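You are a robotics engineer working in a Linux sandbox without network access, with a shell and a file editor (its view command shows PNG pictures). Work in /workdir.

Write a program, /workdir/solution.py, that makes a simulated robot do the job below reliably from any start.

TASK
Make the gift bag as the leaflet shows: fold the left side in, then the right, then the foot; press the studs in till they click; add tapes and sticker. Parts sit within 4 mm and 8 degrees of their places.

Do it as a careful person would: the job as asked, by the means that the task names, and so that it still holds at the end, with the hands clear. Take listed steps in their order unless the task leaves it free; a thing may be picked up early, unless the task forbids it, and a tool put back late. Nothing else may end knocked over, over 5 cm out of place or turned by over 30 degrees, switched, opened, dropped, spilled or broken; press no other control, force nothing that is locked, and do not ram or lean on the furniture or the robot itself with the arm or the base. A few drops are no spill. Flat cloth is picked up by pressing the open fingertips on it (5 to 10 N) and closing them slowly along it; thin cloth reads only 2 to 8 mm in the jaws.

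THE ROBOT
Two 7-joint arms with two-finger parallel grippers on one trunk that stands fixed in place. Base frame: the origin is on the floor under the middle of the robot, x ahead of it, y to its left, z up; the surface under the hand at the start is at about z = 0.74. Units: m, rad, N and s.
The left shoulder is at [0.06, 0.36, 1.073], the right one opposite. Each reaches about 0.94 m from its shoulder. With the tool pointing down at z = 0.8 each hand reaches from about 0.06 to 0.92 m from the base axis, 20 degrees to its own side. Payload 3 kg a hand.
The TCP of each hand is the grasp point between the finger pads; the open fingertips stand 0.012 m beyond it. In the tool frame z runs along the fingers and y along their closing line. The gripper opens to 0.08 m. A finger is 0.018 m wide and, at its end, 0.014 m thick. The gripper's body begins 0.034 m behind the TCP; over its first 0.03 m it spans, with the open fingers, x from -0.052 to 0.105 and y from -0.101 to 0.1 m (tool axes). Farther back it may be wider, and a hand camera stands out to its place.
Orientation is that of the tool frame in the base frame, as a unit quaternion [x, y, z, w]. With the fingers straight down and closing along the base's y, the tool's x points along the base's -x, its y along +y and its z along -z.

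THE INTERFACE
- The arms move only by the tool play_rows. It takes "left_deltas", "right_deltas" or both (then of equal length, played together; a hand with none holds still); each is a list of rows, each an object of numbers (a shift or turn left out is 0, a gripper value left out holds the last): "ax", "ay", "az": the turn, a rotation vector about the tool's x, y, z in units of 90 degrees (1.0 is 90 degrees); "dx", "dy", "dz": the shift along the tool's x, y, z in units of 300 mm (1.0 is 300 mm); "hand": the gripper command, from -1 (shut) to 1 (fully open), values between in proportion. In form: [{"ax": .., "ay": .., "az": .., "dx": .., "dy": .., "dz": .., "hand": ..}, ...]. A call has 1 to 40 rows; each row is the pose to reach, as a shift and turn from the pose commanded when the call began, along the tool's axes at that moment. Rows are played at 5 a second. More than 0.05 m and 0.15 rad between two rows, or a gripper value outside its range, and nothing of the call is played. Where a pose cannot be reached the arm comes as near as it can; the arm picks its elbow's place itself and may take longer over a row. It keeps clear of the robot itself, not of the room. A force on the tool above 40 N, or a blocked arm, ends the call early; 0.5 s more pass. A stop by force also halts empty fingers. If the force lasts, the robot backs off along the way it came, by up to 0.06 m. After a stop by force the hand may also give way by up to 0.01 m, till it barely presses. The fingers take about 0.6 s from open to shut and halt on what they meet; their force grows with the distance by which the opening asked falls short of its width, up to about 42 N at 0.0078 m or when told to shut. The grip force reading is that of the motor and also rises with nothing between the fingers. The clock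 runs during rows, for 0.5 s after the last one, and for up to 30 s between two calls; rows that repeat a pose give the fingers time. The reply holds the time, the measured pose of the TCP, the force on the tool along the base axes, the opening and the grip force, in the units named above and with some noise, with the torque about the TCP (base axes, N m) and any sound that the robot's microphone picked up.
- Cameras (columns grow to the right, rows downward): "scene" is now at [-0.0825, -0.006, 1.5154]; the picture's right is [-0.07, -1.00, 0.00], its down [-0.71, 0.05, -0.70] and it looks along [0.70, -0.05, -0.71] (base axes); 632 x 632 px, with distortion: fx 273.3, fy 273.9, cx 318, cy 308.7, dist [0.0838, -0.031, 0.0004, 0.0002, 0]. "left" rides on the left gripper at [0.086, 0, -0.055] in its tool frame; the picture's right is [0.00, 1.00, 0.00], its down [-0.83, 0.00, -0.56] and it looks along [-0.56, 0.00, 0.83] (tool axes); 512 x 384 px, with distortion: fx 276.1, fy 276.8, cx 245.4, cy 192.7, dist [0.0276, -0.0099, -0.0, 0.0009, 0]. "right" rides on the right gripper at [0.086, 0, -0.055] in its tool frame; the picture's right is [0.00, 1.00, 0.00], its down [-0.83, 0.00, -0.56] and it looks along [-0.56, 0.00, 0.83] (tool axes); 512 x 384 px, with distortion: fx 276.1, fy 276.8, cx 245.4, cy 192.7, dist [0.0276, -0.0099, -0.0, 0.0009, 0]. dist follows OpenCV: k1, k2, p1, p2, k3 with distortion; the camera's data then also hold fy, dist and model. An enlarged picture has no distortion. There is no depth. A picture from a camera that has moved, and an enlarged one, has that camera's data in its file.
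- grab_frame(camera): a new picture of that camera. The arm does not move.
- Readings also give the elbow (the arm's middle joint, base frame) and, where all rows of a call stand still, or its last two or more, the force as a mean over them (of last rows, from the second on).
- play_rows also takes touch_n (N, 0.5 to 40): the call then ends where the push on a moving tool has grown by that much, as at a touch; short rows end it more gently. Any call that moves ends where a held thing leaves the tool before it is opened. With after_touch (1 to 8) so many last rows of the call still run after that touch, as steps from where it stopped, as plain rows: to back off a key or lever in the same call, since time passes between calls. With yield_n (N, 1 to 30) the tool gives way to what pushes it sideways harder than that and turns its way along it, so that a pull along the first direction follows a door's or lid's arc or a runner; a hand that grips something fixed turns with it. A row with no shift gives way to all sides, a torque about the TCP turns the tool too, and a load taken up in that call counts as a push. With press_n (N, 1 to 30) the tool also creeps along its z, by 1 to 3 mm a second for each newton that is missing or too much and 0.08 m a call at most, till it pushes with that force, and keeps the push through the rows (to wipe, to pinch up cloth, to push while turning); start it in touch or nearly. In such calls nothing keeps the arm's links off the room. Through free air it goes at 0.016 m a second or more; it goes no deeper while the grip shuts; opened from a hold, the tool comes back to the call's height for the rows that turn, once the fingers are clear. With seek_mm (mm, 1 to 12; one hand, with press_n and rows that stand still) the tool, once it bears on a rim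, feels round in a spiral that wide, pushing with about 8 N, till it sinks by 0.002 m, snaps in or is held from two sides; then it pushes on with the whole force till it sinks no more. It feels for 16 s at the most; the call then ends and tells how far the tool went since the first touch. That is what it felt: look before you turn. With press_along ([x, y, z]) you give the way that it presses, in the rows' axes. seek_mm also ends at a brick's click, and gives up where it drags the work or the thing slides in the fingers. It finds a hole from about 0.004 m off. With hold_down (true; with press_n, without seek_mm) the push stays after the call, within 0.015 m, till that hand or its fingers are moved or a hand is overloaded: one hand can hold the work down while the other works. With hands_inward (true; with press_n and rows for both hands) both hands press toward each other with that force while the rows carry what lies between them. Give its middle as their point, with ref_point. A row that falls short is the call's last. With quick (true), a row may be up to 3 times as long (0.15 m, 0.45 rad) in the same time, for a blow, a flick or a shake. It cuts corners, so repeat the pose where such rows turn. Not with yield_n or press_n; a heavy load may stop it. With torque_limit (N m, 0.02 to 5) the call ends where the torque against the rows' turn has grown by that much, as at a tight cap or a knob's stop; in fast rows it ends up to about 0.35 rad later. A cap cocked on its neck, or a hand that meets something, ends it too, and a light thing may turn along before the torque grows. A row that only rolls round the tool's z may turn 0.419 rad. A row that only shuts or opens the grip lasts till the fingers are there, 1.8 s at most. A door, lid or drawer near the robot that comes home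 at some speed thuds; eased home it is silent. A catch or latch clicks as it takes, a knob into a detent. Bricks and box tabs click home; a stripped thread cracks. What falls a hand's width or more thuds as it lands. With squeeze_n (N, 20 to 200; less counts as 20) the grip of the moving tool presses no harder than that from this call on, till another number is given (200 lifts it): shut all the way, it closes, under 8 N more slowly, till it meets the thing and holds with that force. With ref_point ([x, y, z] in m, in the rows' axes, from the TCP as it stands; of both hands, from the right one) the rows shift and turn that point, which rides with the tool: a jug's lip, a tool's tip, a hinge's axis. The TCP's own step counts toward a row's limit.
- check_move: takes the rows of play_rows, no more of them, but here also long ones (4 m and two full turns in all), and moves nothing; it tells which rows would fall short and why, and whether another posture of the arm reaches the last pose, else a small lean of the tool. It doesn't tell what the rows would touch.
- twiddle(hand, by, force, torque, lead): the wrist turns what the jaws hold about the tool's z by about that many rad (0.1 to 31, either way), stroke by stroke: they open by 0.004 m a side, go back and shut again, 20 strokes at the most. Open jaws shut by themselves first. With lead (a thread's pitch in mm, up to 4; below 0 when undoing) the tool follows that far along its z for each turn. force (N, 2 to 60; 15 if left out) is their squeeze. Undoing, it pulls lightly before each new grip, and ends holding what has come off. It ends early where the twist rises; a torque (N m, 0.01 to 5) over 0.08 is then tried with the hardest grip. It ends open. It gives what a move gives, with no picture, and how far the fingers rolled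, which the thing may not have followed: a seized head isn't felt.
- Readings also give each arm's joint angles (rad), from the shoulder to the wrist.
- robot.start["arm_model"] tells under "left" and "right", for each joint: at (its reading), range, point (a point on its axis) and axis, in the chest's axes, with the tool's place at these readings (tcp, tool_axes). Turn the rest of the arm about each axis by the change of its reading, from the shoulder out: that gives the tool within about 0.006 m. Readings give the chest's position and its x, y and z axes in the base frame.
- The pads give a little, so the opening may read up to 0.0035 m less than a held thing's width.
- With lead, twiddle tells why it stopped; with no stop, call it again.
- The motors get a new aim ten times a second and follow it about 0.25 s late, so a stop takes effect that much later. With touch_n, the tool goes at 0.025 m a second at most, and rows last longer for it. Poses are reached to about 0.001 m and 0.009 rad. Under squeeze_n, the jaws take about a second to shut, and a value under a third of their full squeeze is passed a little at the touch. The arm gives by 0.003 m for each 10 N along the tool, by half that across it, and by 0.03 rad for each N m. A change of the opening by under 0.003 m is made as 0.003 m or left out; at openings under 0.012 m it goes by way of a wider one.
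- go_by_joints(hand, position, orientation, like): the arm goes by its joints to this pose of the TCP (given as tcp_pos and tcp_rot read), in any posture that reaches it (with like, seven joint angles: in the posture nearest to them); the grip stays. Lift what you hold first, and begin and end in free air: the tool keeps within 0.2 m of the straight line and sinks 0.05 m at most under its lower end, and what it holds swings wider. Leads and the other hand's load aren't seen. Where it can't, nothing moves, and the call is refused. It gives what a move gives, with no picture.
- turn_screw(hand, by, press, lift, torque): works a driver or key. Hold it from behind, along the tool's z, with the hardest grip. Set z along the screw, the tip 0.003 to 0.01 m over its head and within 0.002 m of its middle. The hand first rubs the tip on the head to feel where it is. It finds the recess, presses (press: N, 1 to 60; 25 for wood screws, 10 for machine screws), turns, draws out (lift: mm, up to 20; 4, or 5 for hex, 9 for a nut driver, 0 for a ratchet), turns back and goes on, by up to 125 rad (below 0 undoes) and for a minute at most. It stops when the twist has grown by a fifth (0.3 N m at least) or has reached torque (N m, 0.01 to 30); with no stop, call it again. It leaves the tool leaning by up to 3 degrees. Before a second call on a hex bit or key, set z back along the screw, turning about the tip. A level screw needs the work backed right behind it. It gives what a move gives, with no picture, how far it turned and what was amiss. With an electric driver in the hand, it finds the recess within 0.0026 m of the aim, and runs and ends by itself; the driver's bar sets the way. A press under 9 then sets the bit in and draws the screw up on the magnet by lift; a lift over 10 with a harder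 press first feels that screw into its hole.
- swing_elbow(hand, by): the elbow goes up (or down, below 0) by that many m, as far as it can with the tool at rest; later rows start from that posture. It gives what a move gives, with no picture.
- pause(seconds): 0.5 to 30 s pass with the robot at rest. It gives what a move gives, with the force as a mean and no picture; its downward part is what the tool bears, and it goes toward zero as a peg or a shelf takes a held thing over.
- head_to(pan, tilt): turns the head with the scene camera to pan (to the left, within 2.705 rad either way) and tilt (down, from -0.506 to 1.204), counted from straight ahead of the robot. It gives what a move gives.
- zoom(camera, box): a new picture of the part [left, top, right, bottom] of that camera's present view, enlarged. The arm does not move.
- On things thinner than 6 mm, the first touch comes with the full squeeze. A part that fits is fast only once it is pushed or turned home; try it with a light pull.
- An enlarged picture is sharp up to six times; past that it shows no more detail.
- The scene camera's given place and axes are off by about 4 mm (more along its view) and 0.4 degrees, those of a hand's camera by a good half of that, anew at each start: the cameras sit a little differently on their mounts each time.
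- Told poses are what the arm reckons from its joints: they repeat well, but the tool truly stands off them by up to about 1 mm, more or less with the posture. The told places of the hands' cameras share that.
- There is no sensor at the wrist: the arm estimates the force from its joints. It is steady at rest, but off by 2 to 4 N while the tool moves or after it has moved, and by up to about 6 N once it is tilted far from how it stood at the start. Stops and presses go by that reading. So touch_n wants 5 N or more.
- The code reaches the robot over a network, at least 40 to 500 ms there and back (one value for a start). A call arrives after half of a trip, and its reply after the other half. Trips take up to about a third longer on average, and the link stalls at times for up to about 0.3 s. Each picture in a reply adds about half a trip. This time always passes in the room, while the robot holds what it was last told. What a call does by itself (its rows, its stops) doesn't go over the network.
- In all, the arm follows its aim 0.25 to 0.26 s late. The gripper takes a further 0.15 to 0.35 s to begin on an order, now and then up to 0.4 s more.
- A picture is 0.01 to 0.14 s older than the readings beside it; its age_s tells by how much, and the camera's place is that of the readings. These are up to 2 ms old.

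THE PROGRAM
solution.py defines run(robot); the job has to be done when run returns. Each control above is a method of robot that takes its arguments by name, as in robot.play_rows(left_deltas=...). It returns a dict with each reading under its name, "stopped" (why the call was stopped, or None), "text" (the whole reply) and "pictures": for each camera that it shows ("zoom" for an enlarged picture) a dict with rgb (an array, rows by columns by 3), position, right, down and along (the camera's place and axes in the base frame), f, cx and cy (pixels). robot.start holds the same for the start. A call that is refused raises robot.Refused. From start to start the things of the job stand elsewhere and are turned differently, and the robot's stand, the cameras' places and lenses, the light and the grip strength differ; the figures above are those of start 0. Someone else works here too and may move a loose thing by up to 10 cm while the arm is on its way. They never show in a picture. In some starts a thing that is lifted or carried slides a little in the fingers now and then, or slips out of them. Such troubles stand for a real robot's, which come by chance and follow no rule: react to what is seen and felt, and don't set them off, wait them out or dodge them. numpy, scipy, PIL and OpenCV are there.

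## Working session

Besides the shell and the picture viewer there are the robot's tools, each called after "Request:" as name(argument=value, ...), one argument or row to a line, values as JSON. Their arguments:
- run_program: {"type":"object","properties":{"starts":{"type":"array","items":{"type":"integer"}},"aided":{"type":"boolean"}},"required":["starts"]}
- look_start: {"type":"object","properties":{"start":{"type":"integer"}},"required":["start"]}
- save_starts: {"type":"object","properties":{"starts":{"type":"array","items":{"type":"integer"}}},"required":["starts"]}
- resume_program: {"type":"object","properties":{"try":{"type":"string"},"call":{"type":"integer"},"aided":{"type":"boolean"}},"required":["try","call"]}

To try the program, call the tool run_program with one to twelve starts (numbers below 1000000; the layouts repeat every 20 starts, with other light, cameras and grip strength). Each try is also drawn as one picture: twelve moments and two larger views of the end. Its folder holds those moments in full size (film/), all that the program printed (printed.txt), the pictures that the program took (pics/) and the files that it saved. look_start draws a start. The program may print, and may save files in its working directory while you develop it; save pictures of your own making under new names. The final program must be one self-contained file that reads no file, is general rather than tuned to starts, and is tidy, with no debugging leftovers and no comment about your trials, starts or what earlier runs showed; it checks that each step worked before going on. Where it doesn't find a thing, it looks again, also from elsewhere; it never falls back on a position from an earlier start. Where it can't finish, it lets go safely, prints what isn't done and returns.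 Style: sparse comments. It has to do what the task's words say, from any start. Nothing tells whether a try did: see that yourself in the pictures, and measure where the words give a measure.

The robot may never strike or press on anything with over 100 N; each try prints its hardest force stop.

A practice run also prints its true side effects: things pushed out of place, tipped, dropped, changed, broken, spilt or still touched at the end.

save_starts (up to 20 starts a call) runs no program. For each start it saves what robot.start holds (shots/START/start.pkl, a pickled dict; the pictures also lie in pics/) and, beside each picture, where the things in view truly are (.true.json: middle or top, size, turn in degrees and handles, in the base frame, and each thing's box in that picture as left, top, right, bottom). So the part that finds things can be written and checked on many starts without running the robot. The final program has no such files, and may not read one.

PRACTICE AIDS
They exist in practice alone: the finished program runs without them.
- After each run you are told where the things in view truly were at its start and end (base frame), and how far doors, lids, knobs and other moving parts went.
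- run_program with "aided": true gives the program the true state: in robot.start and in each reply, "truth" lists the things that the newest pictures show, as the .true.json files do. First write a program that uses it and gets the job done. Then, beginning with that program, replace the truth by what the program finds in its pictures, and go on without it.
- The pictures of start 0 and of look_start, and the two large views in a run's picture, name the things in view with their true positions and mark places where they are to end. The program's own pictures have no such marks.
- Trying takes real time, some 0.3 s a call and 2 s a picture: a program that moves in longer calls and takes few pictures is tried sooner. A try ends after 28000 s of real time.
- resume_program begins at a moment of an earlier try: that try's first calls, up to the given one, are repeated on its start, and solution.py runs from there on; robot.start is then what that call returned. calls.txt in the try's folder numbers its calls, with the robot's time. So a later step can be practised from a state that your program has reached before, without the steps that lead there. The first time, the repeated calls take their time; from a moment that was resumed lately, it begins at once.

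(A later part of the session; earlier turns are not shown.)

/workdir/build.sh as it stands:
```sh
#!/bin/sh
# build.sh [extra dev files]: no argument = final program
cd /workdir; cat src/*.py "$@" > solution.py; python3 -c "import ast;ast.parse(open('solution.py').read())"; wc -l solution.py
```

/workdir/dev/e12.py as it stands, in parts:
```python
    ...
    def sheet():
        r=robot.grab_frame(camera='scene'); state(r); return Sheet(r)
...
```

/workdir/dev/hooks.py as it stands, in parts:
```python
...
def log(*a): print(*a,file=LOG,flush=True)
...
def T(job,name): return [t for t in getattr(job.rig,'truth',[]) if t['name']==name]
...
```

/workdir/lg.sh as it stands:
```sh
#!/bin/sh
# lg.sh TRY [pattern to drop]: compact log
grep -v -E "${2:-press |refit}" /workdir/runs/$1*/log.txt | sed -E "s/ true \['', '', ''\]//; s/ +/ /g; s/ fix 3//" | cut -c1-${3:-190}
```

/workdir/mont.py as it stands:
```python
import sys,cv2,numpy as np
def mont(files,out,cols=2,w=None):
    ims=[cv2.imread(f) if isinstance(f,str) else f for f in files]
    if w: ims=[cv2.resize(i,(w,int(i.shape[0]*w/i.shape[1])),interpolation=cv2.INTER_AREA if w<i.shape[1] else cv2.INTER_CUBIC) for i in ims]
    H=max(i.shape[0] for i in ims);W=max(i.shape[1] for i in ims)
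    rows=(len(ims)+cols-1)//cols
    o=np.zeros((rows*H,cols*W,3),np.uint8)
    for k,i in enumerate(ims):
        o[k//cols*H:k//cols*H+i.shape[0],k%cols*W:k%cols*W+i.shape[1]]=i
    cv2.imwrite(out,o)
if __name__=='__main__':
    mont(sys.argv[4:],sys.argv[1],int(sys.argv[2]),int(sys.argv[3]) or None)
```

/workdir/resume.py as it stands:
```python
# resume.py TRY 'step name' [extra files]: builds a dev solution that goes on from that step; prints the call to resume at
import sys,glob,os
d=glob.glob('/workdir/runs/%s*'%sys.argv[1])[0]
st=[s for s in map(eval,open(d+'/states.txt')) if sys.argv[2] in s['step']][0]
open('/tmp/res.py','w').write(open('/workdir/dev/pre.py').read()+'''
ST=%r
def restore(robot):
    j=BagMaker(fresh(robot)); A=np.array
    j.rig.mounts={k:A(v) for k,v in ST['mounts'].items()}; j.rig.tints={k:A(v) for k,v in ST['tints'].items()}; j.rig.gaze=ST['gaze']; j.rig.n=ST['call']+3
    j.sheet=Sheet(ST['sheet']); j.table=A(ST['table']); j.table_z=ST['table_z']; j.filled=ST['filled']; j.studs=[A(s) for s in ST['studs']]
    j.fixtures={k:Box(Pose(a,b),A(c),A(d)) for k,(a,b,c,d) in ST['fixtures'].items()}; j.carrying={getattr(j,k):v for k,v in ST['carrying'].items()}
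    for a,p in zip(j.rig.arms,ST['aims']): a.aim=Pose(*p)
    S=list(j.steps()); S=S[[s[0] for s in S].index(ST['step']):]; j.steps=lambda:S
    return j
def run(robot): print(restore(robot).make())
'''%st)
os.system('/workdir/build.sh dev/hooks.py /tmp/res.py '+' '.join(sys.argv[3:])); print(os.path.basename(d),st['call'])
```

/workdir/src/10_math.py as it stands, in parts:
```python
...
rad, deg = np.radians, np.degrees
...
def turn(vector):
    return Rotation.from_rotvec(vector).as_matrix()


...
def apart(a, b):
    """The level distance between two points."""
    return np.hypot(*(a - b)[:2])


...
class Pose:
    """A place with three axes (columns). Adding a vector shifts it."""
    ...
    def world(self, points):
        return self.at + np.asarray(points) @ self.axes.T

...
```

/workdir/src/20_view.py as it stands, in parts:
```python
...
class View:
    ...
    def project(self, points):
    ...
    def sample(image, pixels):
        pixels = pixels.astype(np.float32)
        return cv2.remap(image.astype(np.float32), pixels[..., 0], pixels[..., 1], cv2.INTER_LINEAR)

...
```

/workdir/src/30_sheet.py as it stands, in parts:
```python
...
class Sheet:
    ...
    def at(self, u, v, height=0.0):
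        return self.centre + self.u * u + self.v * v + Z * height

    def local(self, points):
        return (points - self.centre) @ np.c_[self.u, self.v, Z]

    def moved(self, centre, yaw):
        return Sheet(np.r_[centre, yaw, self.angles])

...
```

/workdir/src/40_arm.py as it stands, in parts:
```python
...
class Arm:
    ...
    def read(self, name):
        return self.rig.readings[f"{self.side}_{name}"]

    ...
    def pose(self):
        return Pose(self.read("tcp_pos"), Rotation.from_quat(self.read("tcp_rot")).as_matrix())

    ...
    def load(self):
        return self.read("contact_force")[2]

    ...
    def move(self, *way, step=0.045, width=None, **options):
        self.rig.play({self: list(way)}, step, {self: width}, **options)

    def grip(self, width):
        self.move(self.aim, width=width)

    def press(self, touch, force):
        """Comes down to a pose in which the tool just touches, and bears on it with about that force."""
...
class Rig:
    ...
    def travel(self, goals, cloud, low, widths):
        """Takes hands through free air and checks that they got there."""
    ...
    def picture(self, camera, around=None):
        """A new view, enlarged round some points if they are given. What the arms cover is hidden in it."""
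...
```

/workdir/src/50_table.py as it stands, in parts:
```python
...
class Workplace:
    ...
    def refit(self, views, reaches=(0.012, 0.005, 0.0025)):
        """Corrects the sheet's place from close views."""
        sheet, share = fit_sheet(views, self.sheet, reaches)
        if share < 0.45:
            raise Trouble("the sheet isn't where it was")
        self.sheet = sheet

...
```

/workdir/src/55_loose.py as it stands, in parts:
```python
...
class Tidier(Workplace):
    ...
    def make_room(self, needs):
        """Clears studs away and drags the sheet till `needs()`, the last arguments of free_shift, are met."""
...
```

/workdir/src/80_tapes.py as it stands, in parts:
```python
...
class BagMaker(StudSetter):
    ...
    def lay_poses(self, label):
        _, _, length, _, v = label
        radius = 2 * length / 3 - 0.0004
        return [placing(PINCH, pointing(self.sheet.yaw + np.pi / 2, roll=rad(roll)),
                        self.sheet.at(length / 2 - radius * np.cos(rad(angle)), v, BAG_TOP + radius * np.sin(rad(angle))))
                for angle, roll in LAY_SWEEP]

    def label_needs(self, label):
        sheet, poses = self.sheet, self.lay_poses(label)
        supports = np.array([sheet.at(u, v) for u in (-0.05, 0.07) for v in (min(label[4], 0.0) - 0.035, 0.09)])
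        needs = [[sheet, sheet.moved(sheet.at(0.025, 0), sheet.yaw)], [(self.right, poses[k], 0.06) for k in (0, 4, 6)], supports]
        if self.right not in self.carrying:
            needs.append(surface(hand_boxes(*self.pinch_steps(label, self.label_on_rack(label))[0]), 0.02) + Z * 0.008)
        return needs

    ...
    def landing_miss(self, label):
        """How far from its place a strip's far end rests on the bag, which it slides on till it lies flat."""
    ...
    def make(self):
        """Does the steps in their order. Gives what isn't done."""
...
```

```bash
cd /workdir && for t in 044 045 046; do echo == $t; ./lg.sh $t 'xxxx' 210 | tail -42; done; ls runs/045_start46 runs/044_start46
```

```text
== 044
 262 0 >attempt laying the second tape
 265 421 refit S(0.497 -0.029 -89) err [1.1 2.2 0.3] -0.7 ang [180. 180. 169.] true ['179.6', '179.7', '179.6']
0 [0.496, -0.031, 0.74][(array([15.9, 82.5, 32. ]), -89.0, 63)] [ 0.7 -0.1 1.3] [577.5 -31.5 794.2]
1 [0.496, -0.031, 0.74][(array([16.9, 82.5, 30. ]), -89.0, 60)] [ 0.4 -0.2 0.8] [577.5 -31.5 790.9]
2 [0.496, -0.031, 0.74][(array([18.9, 82.4, 28. ]), -89.0, 53)] [-0.3 -1. 0.7] [577.6 -31.4 787.6]
3 [0.496, -0.031, 0.74][(array([16.9, 81.5, 27. ]), -89.0, 49)] [0.2 0. 1.1] [576.8 -27.8 785.5]
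4 [0.496, -0.031, 0.74][(array([15.9, 82.5, 26. ]), -89.0, 46)] [ 0. -0.6 1.5] [577.3 -25.4 783. ]
5 [0.496, -0.031, 0.74][(array([12.9, 82.6, 25. ]), -89.0, 42)] [ 0.3 -0.5 0.5] [577.3 -21.7 780.4]
6 [0.496, -0.031, 0.74][(array([10.9, 82.7, 23. ]), -89.0, 38)] [ 1.1 -1.8 0.5] [576.9 -18.7 777.3]
7 [0.496, -0.031, 0.74][(array([ 9.9, 81.7, 22. ]), -89.0, 35)] [ 0.2 -0.8 1.2] [576.4 -16.8 775. ]
8 [0.496, -0.031, 0.74][(array([ 8.9, 82.7, 21. ]), -89.0, 33)] [ 0.6 -0.8 1.6] [577.1 -15.4 772.3]
9 [0.496, -0.031, 0.741][(array([ 7.9, 81.8, 17. ]), -89.0, 19)] [0.8 0. 0.5] [576.5 -13.4 766.2]
10 [0.497, -0.031, 0.741][(array([ 7.9, 81.8, 15. ]), -89.0, 8)] [ 0.2 -0.7 1.1] [577.1 -13.8 763.7]
11 [0.496, -0.031, 0.741][(array([ 9.9, 81.7, 13. ]), -88.0, 2)] [-0.7 0.2 1. ] [576.7 -17.1 759.6]
down [0.497, -0.031, 0.74][(array([ 9.9, 81.7, 13. ]), -89.0, 1)] [-4.3 -0.9 13.7] [577.1 -16.6 759. ]
16 [0.497, -0.032, 0.74][(array([ 7.9, 81.8, 11. ]), -89.0, 0)] [-0.6 0.1 1.4] [577.3 -16.4 759. ]
60 [0.498, -0.05, 0.74][(array([ 4.6, 82.1, 4. ]), -91.0, 0)] [-0.5 0.2 1.9] [577.5 -16.3 759.4]
== 045
 262 0 >attempt laying the second tape
 265 421 refit S(0.497 -0.029 -89) err [1.1 2.2 0.3] -0.7 ang [180. 180. 169.] true ['179.6', '179.7', '179.6']
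touch [0.495, -0.03, 0.741][(array([10.9, 82.7, 13. ]), -88.0, 6)] [-1.6 0.6 0.3] [576.5 -17.1 759.6]
16 [0.495, -0.037, 0.74][(array([ 3.4, 83. , 10. ]), -89.0, 0)] [-1.1 0.7 0.2] [576.5 -17.1 759.5]
 272 431 press right want 8 load 9.3 depth 1.6 sunk -2.1
press [0.496, -0.037, 0.74][(array([ 3.4, 82. , 9. ]), -89.0, 0)] [-2.6 -2.3 9.3] [576.8 -17.3 758.2]
eased [0.496, -0.037, 0.74][(array([ 3.4, 82. , 10. ]), -89.0, 0)] [-1.1 -1.3 3.6] [576.9 -17.3 758.4]
30 [0.496, -0.043, 0.74][(array([ 1.4, 82. , 4. ]), -89.0, 0)] [0. 0. 3.6] [577. -16.9 758.5]
60 [0.497, -0.058, 0.74][] [0. 1.3 4.7] [577.1 -16.4 758.9]
up [0.496, -0.059, 0.74][] [-0.4 -0.6 0.3] [576.4 -17.5 817.2]
== 046
 280 438 label_error seen [ 9.6 81.4] 0.0 true [(array([ 9.2, 80.6, 4. ]), -1.0)]
 283 450 >attempt taking the sticker
 286 455 survey S(0.494 -0.060 -87) err [1.7 0.7 0.3] 0.3 ang [180. 180. 175.] studs []
 286 455 free_shift [0. 0. 0.] cost 0.000 room 0.028
 ! 289 [] stopped in row 7 (right hand): the force on the tool passed its limit at 40 N (the readings are from after the stop); the commanded pose is now the measured one
 289 462 >recover 
 291 465 survey S(0.494 -0.060 -87) err [1.8 0.7 0.3] 0.2 ang [180. 180. 176.] studs []
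 292 465 survey S(0.494 -0.060 -87) err [1.7 0.6 0.3] 0.3 ang [180. 180. 176.] studs []
 292 465 free_shift [0. 0. 0.] cost 0.000 room 0.032
 303 485 peel w 0.0000
 303 485 >attempt laying the sticker
 303 485 free_shift [0. 0. 0.] cost 0.000 room 0.032
 305 488 refit S(0.491 -0.058 -87) err [-0.8 2.6 0.3] 0.3 ang [180. 180. 176.] true ['179.6', '179.7', '179.6']
 308 491 refit S(0.489 -0.058 -87) err [-2.6 2.6 0.3] 0.5 ang [180. 180. 176.] true ['179.6', '179.7', '179.6']
score -0.47441965341567993
 308 491 >recover 
 311 496 survey S(0.494 -0.060 -87) err [1.7 0.7 0.3] 0.3 ang [180. 180. 176.] studs []
 311 496 free_shift [0. 0. 0.] cost 0.000 room 0.034
 313 501 refit S(0.491 -0.059 -87) err [-0.6 2.5 0.3] 0.5 ang [179. 180. 176.] true ['179.6', '179.7', '179.6']
 316 504 refit S(0.489 -0.058 -87) err [-2.6 2.6 0.3] 0.5 ang [179. 180. 176.] true ['179.6', '179.7', '179.6']
score -0.3822072148323059
 316 504 >recover 
 319 510 survey S(0.494 -0.060 -87) err [1.6 0.6 0.3] 0.3 ang [180. 180. 176.] studs []
 319 510 free_shift [0. 0. 0.] cost 0.000 room 0.034
 321 514 refit S(0.491 -0.058 -87) err [-0.8 2.6 0.3] 0.3 ang [180. 180. 176.] true ['179.6', '179.7', '179.6']
 324 518 refit S(0.489 -0.059 -87) err [-2.6 2.5 0.3] 0.5 ang [180. 180. 176.] true ['179.6', '179.7', '179.6']
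score -0.45867255330085754
 324 518 >recover 
 327 523 survey S(0.494 -0.060 -87) err [1.7 0.7 0.3] 0.3 ang [180. 180. 176.] studs []
 327 523 free_shift [0. 0. 0.] cost 0.000 room 0.034
 329 528 refit S(0.491 -0.058 -87) err [-0.5 2.7 0.4] 0.5 ang [179. 180. 176.] true ['179.6', '179.7', '179.6']
 332 531 refit S(0.489 -0.058 -87) err [-2.9 2.8 0.4] 0.4 ang [179. 180. 176.] true ['179.6', '179.7', '179.6']
score -0.4896325469017029
 332 531 >recover 
 335 537 survey S(0.494 -0.060 -87) err [1.6 0.7 0.4] 0.2 ang [180. 180. 176.] studs []
 335 537 free_shift [0. 0. 0.] cost 0.000 room 0.034
 337 542 refit S(0.491 -0.058 -87) err [-0.9 2.9 0.4] 0.3 ang [180. 180. 176.] true ['179.6', '179.7', '179.6']
 340 545 refit S(0.490 -0.059 -86) err [-2.5 2.5 0.4] 0.5 ang [180. 180. 176.] true ['179.6', '179.7', '179.6']
score -0.4892618954181671
 340 545 >recover 
 343 550 survey S(0.494 -0.060 -87) err [1.6 0.6 0.4] 0.3 ang [180. 180. 176.] studs []
 343 550 >attempt parking
runs/044_start46:
calls.txt
film
film.png
log.txt
pics
printed.txt
solution.py
states.txt
tr01.png
tr02.png
tr03.png
tr04.png
tr05.png
tr06.png
tr07.png
tr08.png
tr09.png
tr10.png
tr11.png
tr12.png
tr13.png
tr14.png
tr15.png

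runs/045_start46:
calls.txt
film
film.png
log.txt
pics
printed.txt
solution.py
states.txt
tr01.png
tr02.png
tr03.png
tr04.png
tr05.png
tr06.png
tr07.png
```

```bash
cd /workdir && ./lg.sh 046 'xxxx' 150 | head -40; tail -40 runs/046_start46/solution.py; tail -25 runs/045_start46/solution.py
```

```text
 215 0 >attempt taking the first tape
 218 338 survey S(0.497 -0.008 -89) err [ 2.7 -0.1 0.2] 0.3 ang [180. 180. 167.] studs []
 218 338 free_shift [0. 0. 0.] cost 0.000 room 0.028
 229 357 peel w 0.0002
 229 357 >attempt laying the first tape
 229 357 free_shift [0. 0. 0.] cost 0.000 room 0.028
 231 360 refit S(0.493 -0.006 -89) err [-0.7 2.4 0.2] 0.2 ang [179. 179. 167.] true ['179.6', '179.7', '179.6']
 234 363 refit S(0.493 -0.006 -89) err [-0.6 2.3 0.2] 0.2 ang [179. 179. 170.] true ['179.6', '179.7', '179.6']
score 0.41259345412254333
 234 363 landing_miss [-3.2 3.7 0. ]
 236 364 refit S(0.493 -0.006 -88) err [-0.9 2.5 0.2] 0.6 ang [179. 179. 175.] true ['179.6', '179.7', '179.6']
score 0.426981657743454
 236 364 landing_miss [ 0.9 -0. 0. ]
 241 372 press right want 8 load 5.3 depth 2.4 sunk 0.3
 244 376 >attempt smoothing the first tape
 246 378 label_error seen [ -4.1 -37.3] 0.0 true [(array([ -5.3, -37.8, 4. ]), 0.0)]
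 249 390 >attempt taking the second tape
 251 394 survey S(0.498 -0.035 -88) err [2.8 0. 0.3] 0.1 ang [180. 180. 175.] studs []
 251 394 free_shift [0. 0. 0.] cost 0.000 room 0.026
 262 415 peel w 0.0002
 262 415 >attempt laying the second tape
 262 415 free_shift [0. 0. 0.] cost 0.000 room 0.026
 264 418 refit S(0.496 -0.032 -88) err [0.9 2.6 0.3] -0.2 ang [180. 180. 175.] true ['179.6', '179.7', '179.6']
 267 421 refit S(0.497 -0.031 -89) err [1.9 4.5 0.3] -0.5 ang [180. 180. 175.] true ['179.6', '179.7', '179.6']
score 0.4113416075706482
 267 421 landing_miss [ 0.8 -2.1 0. ]
 269 422 refit S(0.497 -0.031 -89) err [1.9 4.3 0.3] -0.5 ang [180. 180. 175.] true ['179.6', '179.7', '179.6']
score 0.38161253929138184
 269 422 landing_miss [0. 0. 0.]
 275 431 press right want 8 load 8.5 depth 3.2 sunk -0.1
 278 436 >attempt smoothing the second tape
 280 438 label_error seen [ 9.6 81.4] 0.0 true [(array([ 9.2, 80.6, 4. ]), -1.0)]
 283 450 >attempt taking the sticker
 286 455 survey S(0.494 -0.060 -87) err [1.7 0.7 0.3] 0.3 ang [180. 180. 175.] studs []
 286 455 free_shift [0. 0. 0.] cost 0.000 room 0.028
 ! 289 [] stopped in row 7 (right hand): the force on the tool passed its limit at 40 N (the readings are from after the stop); the commanded pose is 
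 289 462 >recover 
 291 465 survey S(0.494 -0.060 -87) err [1.8 0.7 0.3] 0.2 ang [180. 180. 176.] studs []
 292 465 survey S(0.494 -0.060 -87) err [1.7 0.6 0.3] 0.3 ang [180. 180. 176.] studs []
 292 465 free_shift [0. 0. 0.] cost 0.000 room 0.032
hook(BagMaker,'peel',lambda j,r,l:'w %.4f'%j.right.width)
hook(BagMaker,'label_error',lab_err)
def dump(j,n):
    if j.sheet is not None:
        L=lambda a:np.asarray(a).tolist()
        st=dict(step=n,call=j.rig.n,mounts={k:L(v) for k,v in j.rig.mounts.items()},tints={k:L(v) for k,v in j.rig.tints.items()},sheet=L(j.sheet.state),table=L(j.table),table_z=float(j.table_z),
            filled=j.filled,studs=[L(s) for s in j.studs],fixtures={k:(L(b.pose.at),L(b.pose.axes),L(b.low),L(b.high)) for k,b in j.fixtures.items()},carrying={a.side:l for a,l in j.carrying.items() if isinstance(l,tuple)},gaze=j.rig.gaze,aims=[(L(a.aim.at),L(a.aim.axes)) for a in j.rig.arms])
        print(repr(st),file=open('states.txt','a'))
    return n
hook(BagMaker,'attempt',before=lambda j,n,*a:dump(j,n))
hook(BagMaker,'recover',before=lambda j:'')
hook(BagMaker,'landing_miss',lambda j,r,l:'%s'%(j.sheet.local(j.sheet.centre+r)*1e3))

# ---- dev: make a resumed start look like a fresh one
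def fresh(robot):
    if len(robot.start.get('pictures',{}))<3:
        s=dict(robot.start)
        if 'left_tcp_pos' not in s: s=dict(robot.pause(seconds=0.5))
        s['pictures']={c:robot.grab_frame(camera=c)['pictures'][c] for c in('left','right','scene')}
        robot.start=s
    return robot

ST={'step': 'taking the first tape', 'call': 212, 'mounts': {'left': [0.0021085457039358504, -0.0007551642714198369, 0.003983265065172918, 0.0022304437059331023, -9.99849759923143e-05, -0.004978325602482355], 'right': [-0.00042183329460283555, -0.0009549435588002562, 0.005252416849284436, -0.0013060440973988745, -0.0004098045828499754, -0.00038237599369398675], 'scene': [0.0007594774294812765, -0.0005845860129719971, 0.0017013344507166646, 0.0020873925450894783, -0.0006623084824866316, -0.0012492187453642144]}, 'tints': {'scene': [0.18463897705078125, 0.007623434066772461], 'left': [0.22498607635498047, -0.0007488727569580078], 'right': [0.1997852325439453, -0.01565694808959961]}, 'sheet': [0.493480721590585, -0.00718282187175683, 0.7412227309284163, -1.5362500829614514, 3.1326196540574998, 3.110898856182302, 2.911984313906338], 'table': [[0.5432162727617371, -0.6984818074905239, 0.7402359125302757], [0.33093780606674933, -0.6004407458571794, 0.7402359125302757], [0.2891517445061647, -0.5142691319277, 0.7402359125302757], [0.29240615936526393, 0.4806034992826858, 0.7402359125302757], [0.30215361432924703, 0.49676764614674623, 0.7402359125302757], [0.8115670935938856, 0.4974766612142257, 0.7402359125302757], [0.8384947539090987, 0.4894340647023159, 0.7402359125302757], [0.8355388752382268, -0.6841274803513406, 0.7402359125302757], [0.8125132357813761, -0.6983622059386174, 0.7402359125302758]], 'table_z': 0.7402359125302757, 'filled': [(0.0, -0.09), (-0.055, -0.09), (0.055, -0.09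)], 'studs': [], 'fixtures': {'leaflet': ([0.636, -0.042000000000000016, 0.7402359125302757], [[0.014285228382023285, 0.8659370353481568, 0.49994898045952474], [-0.9998979609190496, 0.01237137067769464, 0.007142614191011642], [0.0, -0.4999999999999999, 0.8660254037844386]], [-0.21, 0.0, 0.0], [0.21, 0.0, 0.305]), 'stud holder': ([0.47, 0.24, 0.7402359125302757], [[2.220446049250313e-16, 1.0, 0.0], [-1.0, 2.220446049250313e-16, 0.0], [0.0, 0.0, 1.0]], [-0.018, -0.07, 0.0], [0.018, 0.07, 0.016]), 'tape holder': ([0.534, -0.388, 0.7402359125302757], [[-0.5646424733950354, 0.8253356149096782, 0.0], [-0.8253356149096782, -0.5646424733950354, 0.0], [0.0, 0.0, 0.9999999999999999]], [-0.025, -0.095, 0.0], [0.025, 0.095, 0.045])}, 'carrying': {}, 'gaze': (0.0, 0.9), 'aims': [([0.4054340866841358, -0.06525854900151765, 0.8189227309284164], [[-0.999403337862227, -0.03453937274820357, 0.0], [-0.03453937274820356, 0.999403337862227, 0.0], [0.0, 0.0, -1.0]]), ([0.42, -0.48, 1.1], [[-1.0, 0.0, 0.0], [0.0, 1.0, 0.0], [0.0, 0.0, -1.0]])]}
def restore(robot):
    j=BagMaker(fresh(robot)); A=np.array
    j.rig.mounts={k:A(v) for k,v in ST['mounts'].items()}; j.rig.tints={k:A(v) for k,v in ST['tints'].items()}; j.rig.gaze=ST['gaze']; j.rig.n=ST['call']+3
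    j.sheet=Sheet(ST['sheet']); j.table=A(ST['table']); j.table_z=ST['table_z']; j.filled=ST['filled']; j.studs=[A(s) for s in ST['studs']]
    j.fixtures={k:Box(Pose(a,b),A(c),A(d)) for k,(a,b,c,d) in ST['fixtures'].items()}; j.carrying={getattr(j,k):v for k,v in ST['carrying'].items()}
    for a,p in zip(j.rig.arms,ST['aims']): a.aim=Pose(*p)
    S=list(j.steps()); S=S[[s[0] for s in S].index(ST['step']):]; j.steps=lambda:S
    return j
def run(robot): print(restore(robot).make())
_lp=BagMaker.lay_poses
BagMaker.lay_poses=lambda s,l:[p+np.array([(0.003,0.004,0),(0,0,0),(-0.003,-0.004,0)][LABELS.index(l)]) for p in _lp(s,l)]
_m=View.match
def m(self,*a):
    r=_m(self,*a)
    if a[-1]==0.0003: log('score',r[0][0])
    return r
View.match=m
    t=T(self,'printed sheet'); o=''
    if t:
        s=self.sheet.moved(np.array(t[0]['centre']),rad(t[0]['yaw']))
        o=str(t[0]['centre'])+str([(s.local(np.array(q['centre']))*1e3,q['yaw'],q.get('tilt')) for q in T(self,'white tape strip')+T(self,'purple sticker') if apart(np.array(q['centre']),self.right.pose.at)<0.04])
    S=self.sheet; g=np.array([[S.at(u,0.08+w,0.003) for u in np.arange(0.055,-0.02,-0.0002)] for w in np.arange(-0.03,0.02,0.0002)])
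    im=v.sample(v.rgb,v.project(g)).astype(np.uint8)[:,:,::-1].copy(); cv2.line(im,(125,0),(125,250),(255,0,255)); cv2.putText(im,str(tag),(2,20),0,.7,(0,255,255),2); tr.n=getattr(tr,'n',0)+1; cv2.imwrite('tr%02d.png'%tr.n,im)
    log(tag,o,np.round(self.right.read('contact_force'),1),(self.right.pose.at*1e3).round(1))
def lay(self,label):
    arm=self.right
    self.travel(arm, self.lay_poses(label)[0] + Z * 0.07, low=0.13)
    self.refit([self.picture("right")])
    poses = self.lay_poses(label)
    arm.move(poses[0] + Z * 0.01)
    arm.move(*poses[:-1],step=0.004); tr(self,'touch')
    arm.grip(0.016); tr(self,'16')
    arm.press(poses[-1]+Z*-0.0015,8.0); tr(self,'press')
    arm.move(arm.aim+Z*((arm.pose.at-arm.aim.at)[2]-0.0008)); tr(self,'eased')
    arm.grip(0.03); tr(self,'30')
    arm.grip(0.06); tr(self,'60')
    arm.move(arm.aim + Z * 0.06, step=0.01); tr(self,'up')
    raise SystemExit
BagMaker.lay=lay
def run(robot):
    try: restore(robot).make()
    except SystemExit: pass
```

```bash
cd /workdir && python3 mont.py /tmp/a.png 4 375 runs/045_start46/tr0*.png runs/044_start46/tr1[1-5].png
```

```text
(no output)
```

View /tmp/a.png

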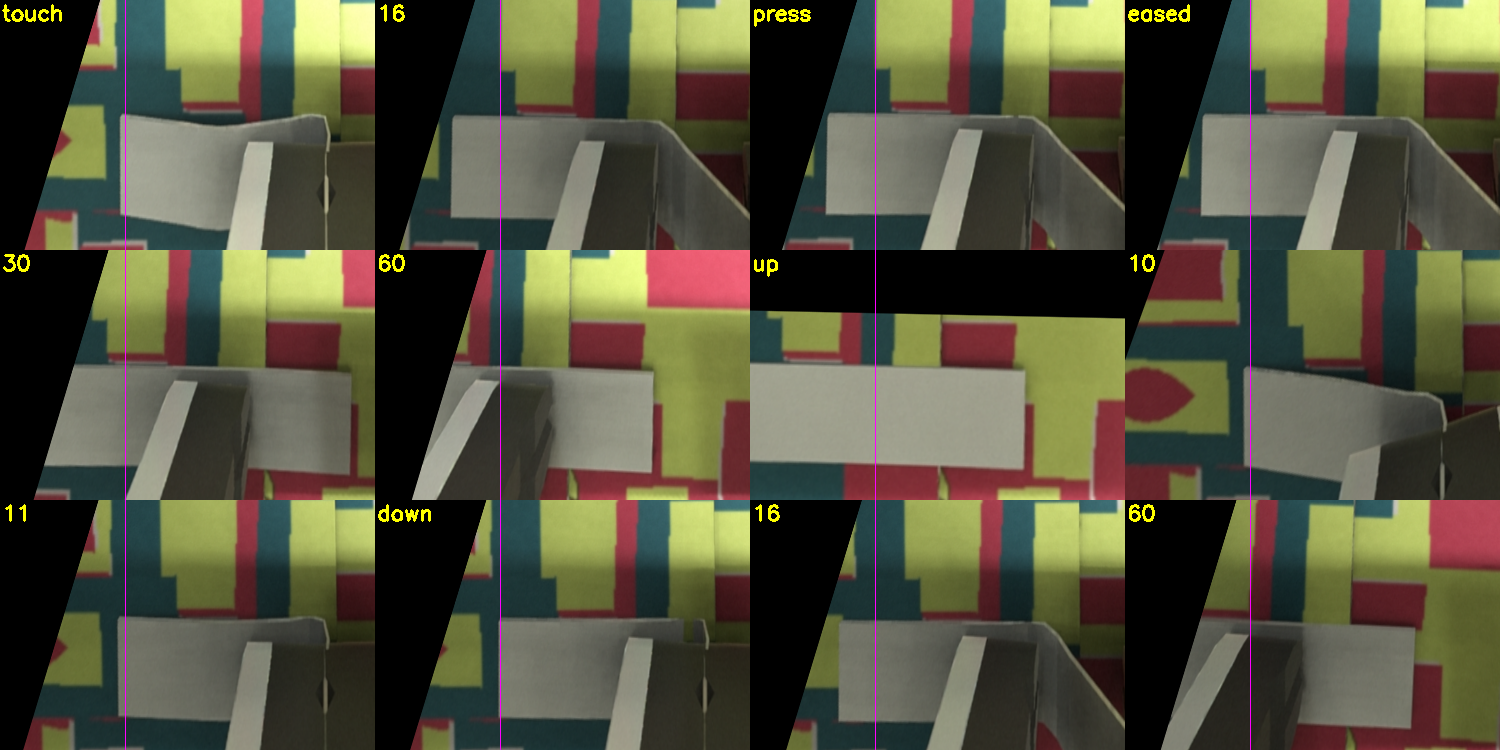

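```bash
cd /workdir && cat > dev/trace.py <<'E'

def tr(self,tag,label):
    v=self.rig.picture('right',self.right.pose.world(np.array([(0,-.06,0.0),(0,.06,0.06)])))
    t=T(self,'printed sheet'); o=''; S=self.sheet
    if t:
        S=self.sheet.moved(np.array(t[0]['centre'])*(1,1,0)+Z*self.sheet.centre[2],rad(t[0]['yaw']))
        o=str(t[0]['centre'])+str([(S.local(np.array(q['centre']))*1e3-(0,label[4]*1e3,0),round(q['yaw']-t[0]['yaw']),q.get('tilt')) for q in T(self,'white tape strip')+T(self,'purple sticker') if apart(np.array(q['centre']),self.right.pose.at)<0.045 and abs(S.local(np.array(q['centre']))[1]-label[4])<0.02])
    g=np.array([[S.at(u,label[4]+w,0.003) for u in np.arange(0.055,-0.04,-0.00025)] for w in np.arange(-0.03,0.025,0.00025)])
    im=v.sample(v.rgb,v.project(g)).astype(np.uint8)[:,:,::-1].copy(); x=int((0.055-label[2]/2)/0.00025); cv2.line(im,(x,0),(x,250),(255,0,255)); cv2.putText(im,str(tag),(2,20),0,.7,(0,255,255),2); tr.n=getattr(tr,'n',0)+1; cv2.imwrite('tr%02d.png'%tr.n,im)
    log('  tr',tag,o.replace('array',''),np.round(self.right.read('contact_force'),1),'tcp',(S.local(self.right.pose.at)*1e3-(0,label[4]*1e3,0)).round(1),'w %.1f'%(self.right.width*1e3))
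E
cat > /tmp/x.py <<'E'
def lay(self,label):
    arm=self.right
    self.travel(arm, self.lay_poses(label)[0] + Z * 0.07, low=0.13)
    self.refit([self.picture("right")])
    poses = self.lay_poses(label)
    arm.move(poses[0] + Z * 0.01); tr(self,'above',label)
    arm.move(*poses[:3], step=0.004); tr(self,'p2',label)
    shift = np.zeros(3)
    for _ in range(3):
        miss = self.landing_miss(label)
        shift -= miss
        if np.linalg.norm(miss) < 0.0012:
            break
        arm.move(poses[2] + shift, step=0.003)
    for k in (3,4,5,6): arm.move(poses[k] + shift, step=0.003); tr(self,k,label)
    del self.carrying[arm]
    arm.grip(0.016); tr(self,'16',label)
    arm.press(Pose(arm.aim.at - Z * 0.0025, arm.aim.axes @ turn(X * rad(-2))), 8.0); tr(self,'press',label)
    arm.move(arm.aim + Z * ((arm.pose.at - arm.aim.at)[2] - 0.0008)); tr(self,'ease',label)
    arm.grip(0.06); tr(self,'60',label)
    arm.move(arm.aim + Z * 0.06, step=0.01); tr(self,'up',label)
    raise SystemExit
BagMaker.lay=lay
def run(robot):
    try: restore(robot).make()
    except SystemExit: pass
E
python3 resume.py 046_start46 'laying the second' dev/trace.py /tmp/x.py
```

```text
1657 solution.py
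046_start46 262
```

Request:
resume_program(
  try="046_start46",
  call=262,
  aided=true,
)

```text
start 46: the program ran to its end; ended at 440 s after 31 calls; force stops 0; side effects: none; picture: runs/049_start46/film.png
truly, at the start (base frame, m): printed sheet middle [0.457, -0.036, 0.74], turned -64.0 degrees; white tape strip middle [0.488, -0.333, 0.785], turned -124.0 degrees; white tape strip middle [0.538, -0.367, 0.785], turned -124.0 degrees; purple sticker middle [0.592, -0.402, 0.786], turned -124.0 degrees; gold press stud middle [0.417, 0.187, 0.747], turned -106.0 degrees; gold press stud middle [0.593, 0.283, 0.747], turned -99.0 degrees; gold press stud middle [0.425, -0.043, 0.748], turned -37.0 degrees; leaflet middle [0.73, -0.039, 0.873], turned -89.0 degrees; printed sheet right flap middle [0.512, -0.147, 0.756], turned to 19.7 degrees (shut 180.0, open 0.0); tape strip holder middle [0.531, -0.386, 0.762], turned -124.0 degrees; stud holder middle [0.468, 0.24, 0.748], turned -90.0 degrees; printed sheet left flap middle [0.404, 0.075, 0.756], turned to 19.7 degrees (shut 180.0, open 0.0); printed sheet foot flap middle [0.342, -0.092, 0.751], turned to 32.0 degrees (shut 180.0, open 0.0)
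truly, at the end (base frame, m): printed sheet middle [0.496, -0.06, 0.74], turned -88.0 degrees; white tape strip middle [0.459, -0.056, 0.744], turned -88.0 degrees; white tape strip middle [0.577, -0.054, 0.744], turned -90.0 degrees; purple sticker middle [0.593, -0.402, 0.786], turned -124.0 degrees; gold press stud middle [0.406, -0.007, 0.749], turned -14.0 degrees; gold press stud middle [0.409, -0.117, 0.749], turned -97.0 degrees; gold press stud middle [0.407, -0.062, 0.749], turned -36.0 degrees; printed sheet left flap middle [0.497, -0.026, 0.742], turned to 179.6 degrees (shut 180.0, open 0.0); printed sheet right flap middle [0.499, -0.094, 0.744], turned to 179.7 degrees (shut 180.0, open 0.0); leaflet middle [0.73, -0.039, 0.873], turned -89.0 degrees; printed sheet foot flap middle [0.406, -0.062, 0.745], turned to 179.6 degrees (shut 180.0, open 0.0); stud holder middle [0.468, 0.24, 0.748], turned -90.0 degrees; tape strip holder middle [0.531, -0.386, 0.762], turned -124.0 degrees
truly, parts that move: printed sheet right flap turns from 180 (shut) to 0 (open) degrees: 19.7 at the start, 19.7 to 180.3 on the way, 179.7 at the end; printed sheet left flap turns from 180 (shut) to 0 (open) degrees: 19.7 at the start, 19.7 to 180.2 on the way, 179.6 at the end; printed sheet foot flap turns from 180 (shut) to 0 (open) degrees: 32 at the start, 32 to 179.6 on the way, 179.6 at the end
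```

```bash
cd /workdir && ./lg.sh 049 'xxxx' 170; python3 mont.py /tmp/a.png 4 380 runs/049_start46/tr*.png
```

```text
 265 0 >attempt laying the second tape
 267 418 refit S(0.496 -0.032 -88) err [1.1 2.9 0.3] -0.2 ang [180. 180. 175.] true ['179.6', '179.7', '179.6']
 tr above [0.495, -0.035, 0.74][(([12.8, 0.6, 38.7]), -1, 69)] [ 0.5 -0.7 0.8] tcp [ 3.4 0.9 60.2] w 0.2
 tr p2 [0.495, -0.035, 0.74][(([ 7.8, 0.8, 23.7]), -1, 43)] [0.7 0.1 1. ] tcp [-10.6 1.1 38.5] w 0.2
 272 422 refit S(0.497 -0.031 -89) err [1.8 4.3 0.3] -0.5 ang [180. 180. 175.] true ['179.6', '179.7', '179.6']
 272 422 landing_miss [ 0.5 -2.4 0. ]
 274 424 refit S(0.497 -0.031 -89) err [1.6 4.4 0.3] -0.6 ang [180. 180. 175.] true ['179.6', '179.7', '179.6']
 274 424 landing_miss [-0.3 0.9 0. ]
 tr 3 [0.495, -0.035, 0.74][(([ 5.9, 1.8, 20.7]), 0, 37)] [ 0.5 -1.1 0.6] tcp [-14.7 2.7 33.4] w 0.2
 tr 4 [0.495, -0.035, 0.74][(([ 4.9, 1.9, 17.7]), 0, 29)] [-0.4 0.3 0.5] tcp [-16.5 2.9 27.4] w 0.2
 tr 5 [0.496, -0.037, 0.741][(([ 5.9, 1.8, 15.7]), 0, 12)] [0.1 0.3 1. ] tcp [-17.6 2.4 22.7] w 0.2
 tr 6 [0.495, -0.037, 0.741][(([ 8.3, 1.7, 13.7]), -1, 1)] [-0.6 -0.7 0.8] tcp [-12.6 3.2 18.9] w 0.2
 tr 16 [0.495, -0.04, 0.74][(([ 2.2, 1. , 12.7]), -2, 5)] [-0.5 -0.5 0.1] tcp [-15.8 3.5 18.6] w 16.1
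 286 434 press right want 8 load 6.2 depth 1.6 sunk -0.3
 tr press [0.496, -0.039, 0.74][(([ 3.2, -0.1, 10.7]), -2, 0)] [-1.3 -1.7 6.2] tcp [-15.3 3. 16.7] w 16.3
 tr ease [0.496, -0.039, 0.74][(([ 3.2, -0.1, 10.7]), -2, 0)] [ 0.8 -1.4 4.3] tcp [-15.4 3. 16.8] w 16.3
 tr 60 [0.496, -0.06, 0.74][(([-3.2, 1.2, 1.7]), -2, 0)] [ 0.4 -0.4 0.8] tcp [-38.1 3.6 17.7] w 59.5
 tr up [0.496, -0.06, 0.74][(([-3.2, 1.2, 2.7]), -2, 0)] [-0.8 -1.1 0.8] tcp [-36.8 2.6 74.9] w 59.7
```

View /tmp/a.png

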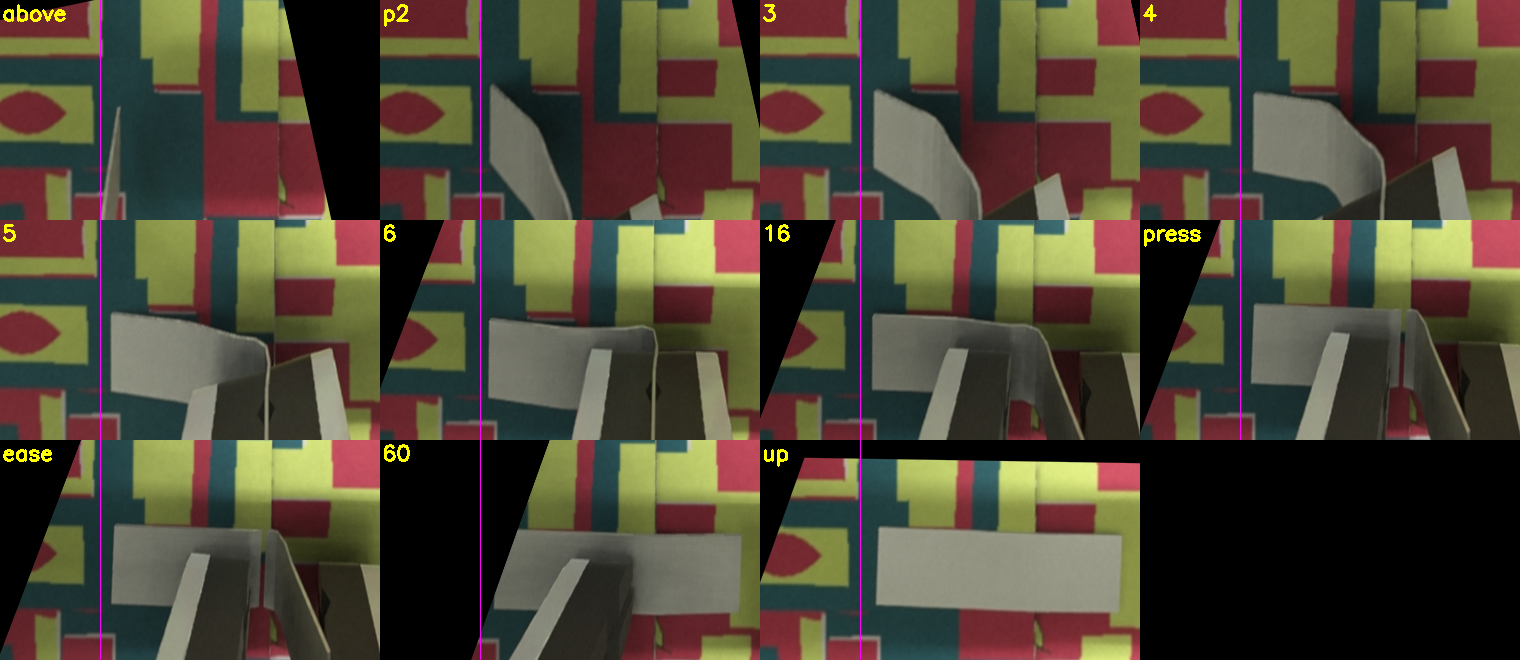

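```bash
cd /workdir && ls runs/046_start46/pics | head -60 | tr '\n' ' '; sed -n '255,285p' runs/046_start46/calls.txt | cut -c1-200
```

```text
250_left.json 250_left.png 251_right.json 251_right.png 252_scene.json 252_scene.png 255_zoom.json 255_zoom.png 257_right.json 257_right.png 269_right.json 269_right.png 272_right.json 272_right.png 274_right.json 274_right.png 285_right.json 285_right.png 291_zoom.json 291_zoom.png 293_right.json 293_right.png 305_right.json 305_right.png 308_right.json 308_right.png 310_right.json 310_right.png 322_right.json 322_right.png 328_zoom.json 328_zoom.png 331_right.json 331_right.png 334_zoom.json 334_zoom.png 335_zoom.json 335_zoom.png 337_right.json 337_right.png 349_right.json 349_right.png 352_right.json 352_right.png 355_zoom.json 355_zoom.png 357_right.json 357_right.png 360_right.json 360_right.png 363_zoom.json 363_zoom.png 366_right.json 366_right.png 369_right.json 369_right.png 372_zoom.json 372_zoom.png 374_right.json 374_right.png 255 403.5 s play_rows
256 405.1 s play_rows
257 406.4 s play_rows
258 407.7 s play_rows
259 409.0 s play_rows
260 410.3 s play_rows
261 411.6 s play_rows
262 415.0 s play_rows
263 417.8 s play_rows
264 417.9 s grab_frame
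265 419.0 s play_rows
266 421.4 s play_rows
267 421.5 s grab_frame
268 422.4 s play_rows
269 422.4 s grab_frame
270 425.9 s play_rows
271 427.1 s play_rows
272 427.9 s play_rows
273 429.3 s play_rows
274 430.1 s play_rows
275 431.0 s play_rows
276 431.8 s play_rows
277 433.7 s play_rows
278 435.5 s play_rows
279 437.5 s play_rows
280 437.6 s grab_frame
281 440.2 s play_rows
282 448.8 s play_rows
283 449.8 s play_rows
284 453.2 s play_rows
285 455.1 s go_by_joints
```

```bash
cd /workdir && P=runs/046_start46/pics; python3 mont.py /tmp/a.png 3 512 $P/274_right.png $P/285_right.png $P/308_right.png $P/310_right.png $P/322_right.png $P/331_right.png; python3 - <<'E'
import json
print(json.load(open('/workdir/runs/046_start46/pics/322_right.json')).keys())
E
```

```text
dict_keys(['position', 'right', 'down', 'along', 'f', 'cx', 'cy', 'fy', 'dist', 'model', 'age_s'])
```

View /tmp/a.png

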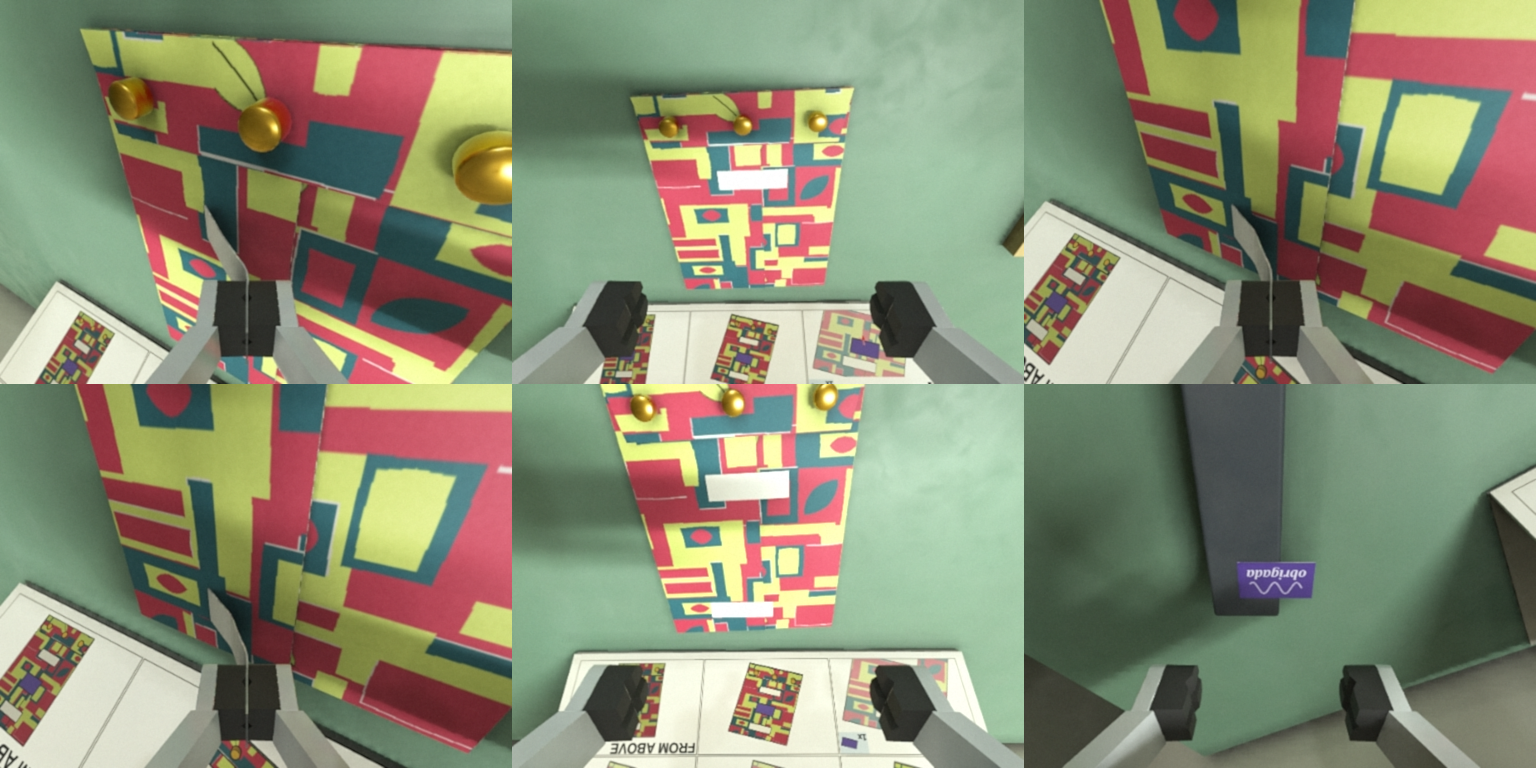

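```bash
cd /workdir && cat > /tmp/x.py <<'E'
def lay(self,label):
    arm=self.right
    self.make_room(lambda: self.label_needs(label))
    self.travel(arm, self.lay_poses(label)[0] + Z * 0.07, low=0.13)
    self.refit([self.picture("right")])
    poses = self.lay_poses(label)
    arm.move(poses[0] + Z * 0.01)
    arm.move(*poses[:-1], step=0.004)
    arm.move(poses[-1]+Z*0.002, step=0.004); tr(self,'end',label)
    del self.carrying[arm]
    arm.grip(0.016); tr(self,'16',label)
    arm.grip(0.04); tr(self,'40',label)
    arm.move(arm.aim + Z * 0.008, step=0.004); tr(self,'up8',label)
    arm.move(arm.aim + Z * 0.012, step=0.004); tr(self,'up20',label)
    arm.move(arm.aim + Z * 0.02, step=0.004); tr(self,'up40',label)
    self.sheet = self.sheet.moved(self.sheet.at(-0.01, 0), self.sheet.yaw)
BagMaker.lay=lay
E
python3 resume.py 046_start46 'laying the second' dev/trace.py /tmp/x.py
```

```text
1648 solution.py
046_start46 262
```

Request:
resume_program(
  try="046_start46",
  call=262,
  aided=true,
)

```text
start 46: the program ran to its end; ended at 513 s after 62 calls; force stops 0; side effects: none; picture: runs/050_start46/film.png
truly, at the start (base frame, m): printed sheet middle [0.457, -0.036, 0.74], turned -64.0 degrees; white tape strip middle [0.488, -0.333, 0.785], turned -124.0 degrees; white tape strip middle [0.538, -0.367, 0.785], turned -124.0 degrees; purple sticker middle [0.592, -0.402, 0.786], turned -124.0 degrees; gold press stud middle [0.417, 0.187, 0.747], turned -106.0 degrees; gold press stud middle [0.593, 0.283, 0.747], turned -99.0 degrees; gold press stud middle [0.425, -0.043, 0.748], turned -37.0 degrees; leaflet middle [0.73, -0.039, 0.873], turned -89.0 degrees; printed sheet right flap middle [0.512, -0.147, 0.756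], turned to 19.7 degrees (shut 180.0, open 0.0); tape strip holder middle [0.531, -0.386, 0.762], turned -124.0 degrees; stud holder middle [0.468, 0.24, 0.748], turned -90.0 degrees; printed sheet left flap middle [0.404, 0.075, 0.756], turned to 19.7 degrees (shut 180.0, open 0.0); printed sheet foot flap middle [0.342, -0.092, 0.751], turned to 32.0 degrees (shut 180.0, open 0.0)
truly, at the end (base frame, m): printed sheet middle [0.496, -0.027, 0.74], turned -87.0 degrees; white tape strip middle [0.459, -0.024, 0.744], turned -88.0 degrees; white tape strip middle [0.576, -0.024, 0.744], turned -89.0 degrees; purple sticker middle [0.518, -0.026, 0.744], turned -87.0 degrees; gold press stud middle [0.405, 0.024, 0.749], turned -14.0 degrees; gold press stud middle [0.41, -0.086, 0.749], turned -96.0 degrees; gold press stud middle [0.407, -0.031, 0.749], turned -35.0 degrees; tape strip holder middle [0.531, -0.386, 0.762], turned -124.0 degrees; stud holder middle [0.468, 0.24, 0.748], turned -90.0 degrees
truly, parts that move: printed sheet right flap turns from 180 (shut) to 0 (open) degrees: 19.7 at the start, 19.7 to 180 on the way, 179.7 at the end; printed sheet left flap turns from 180 (shut) to 0 (open) degrees: 19.7 at the start, 19.7 to 179.7 on the way, 179.6 at the end; printed sheet foot flap turns from 180 (shut) to 0 (open) degrees: 32 at the start, 32 to 179.6 on the way, 179.6 at the end
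[]
```

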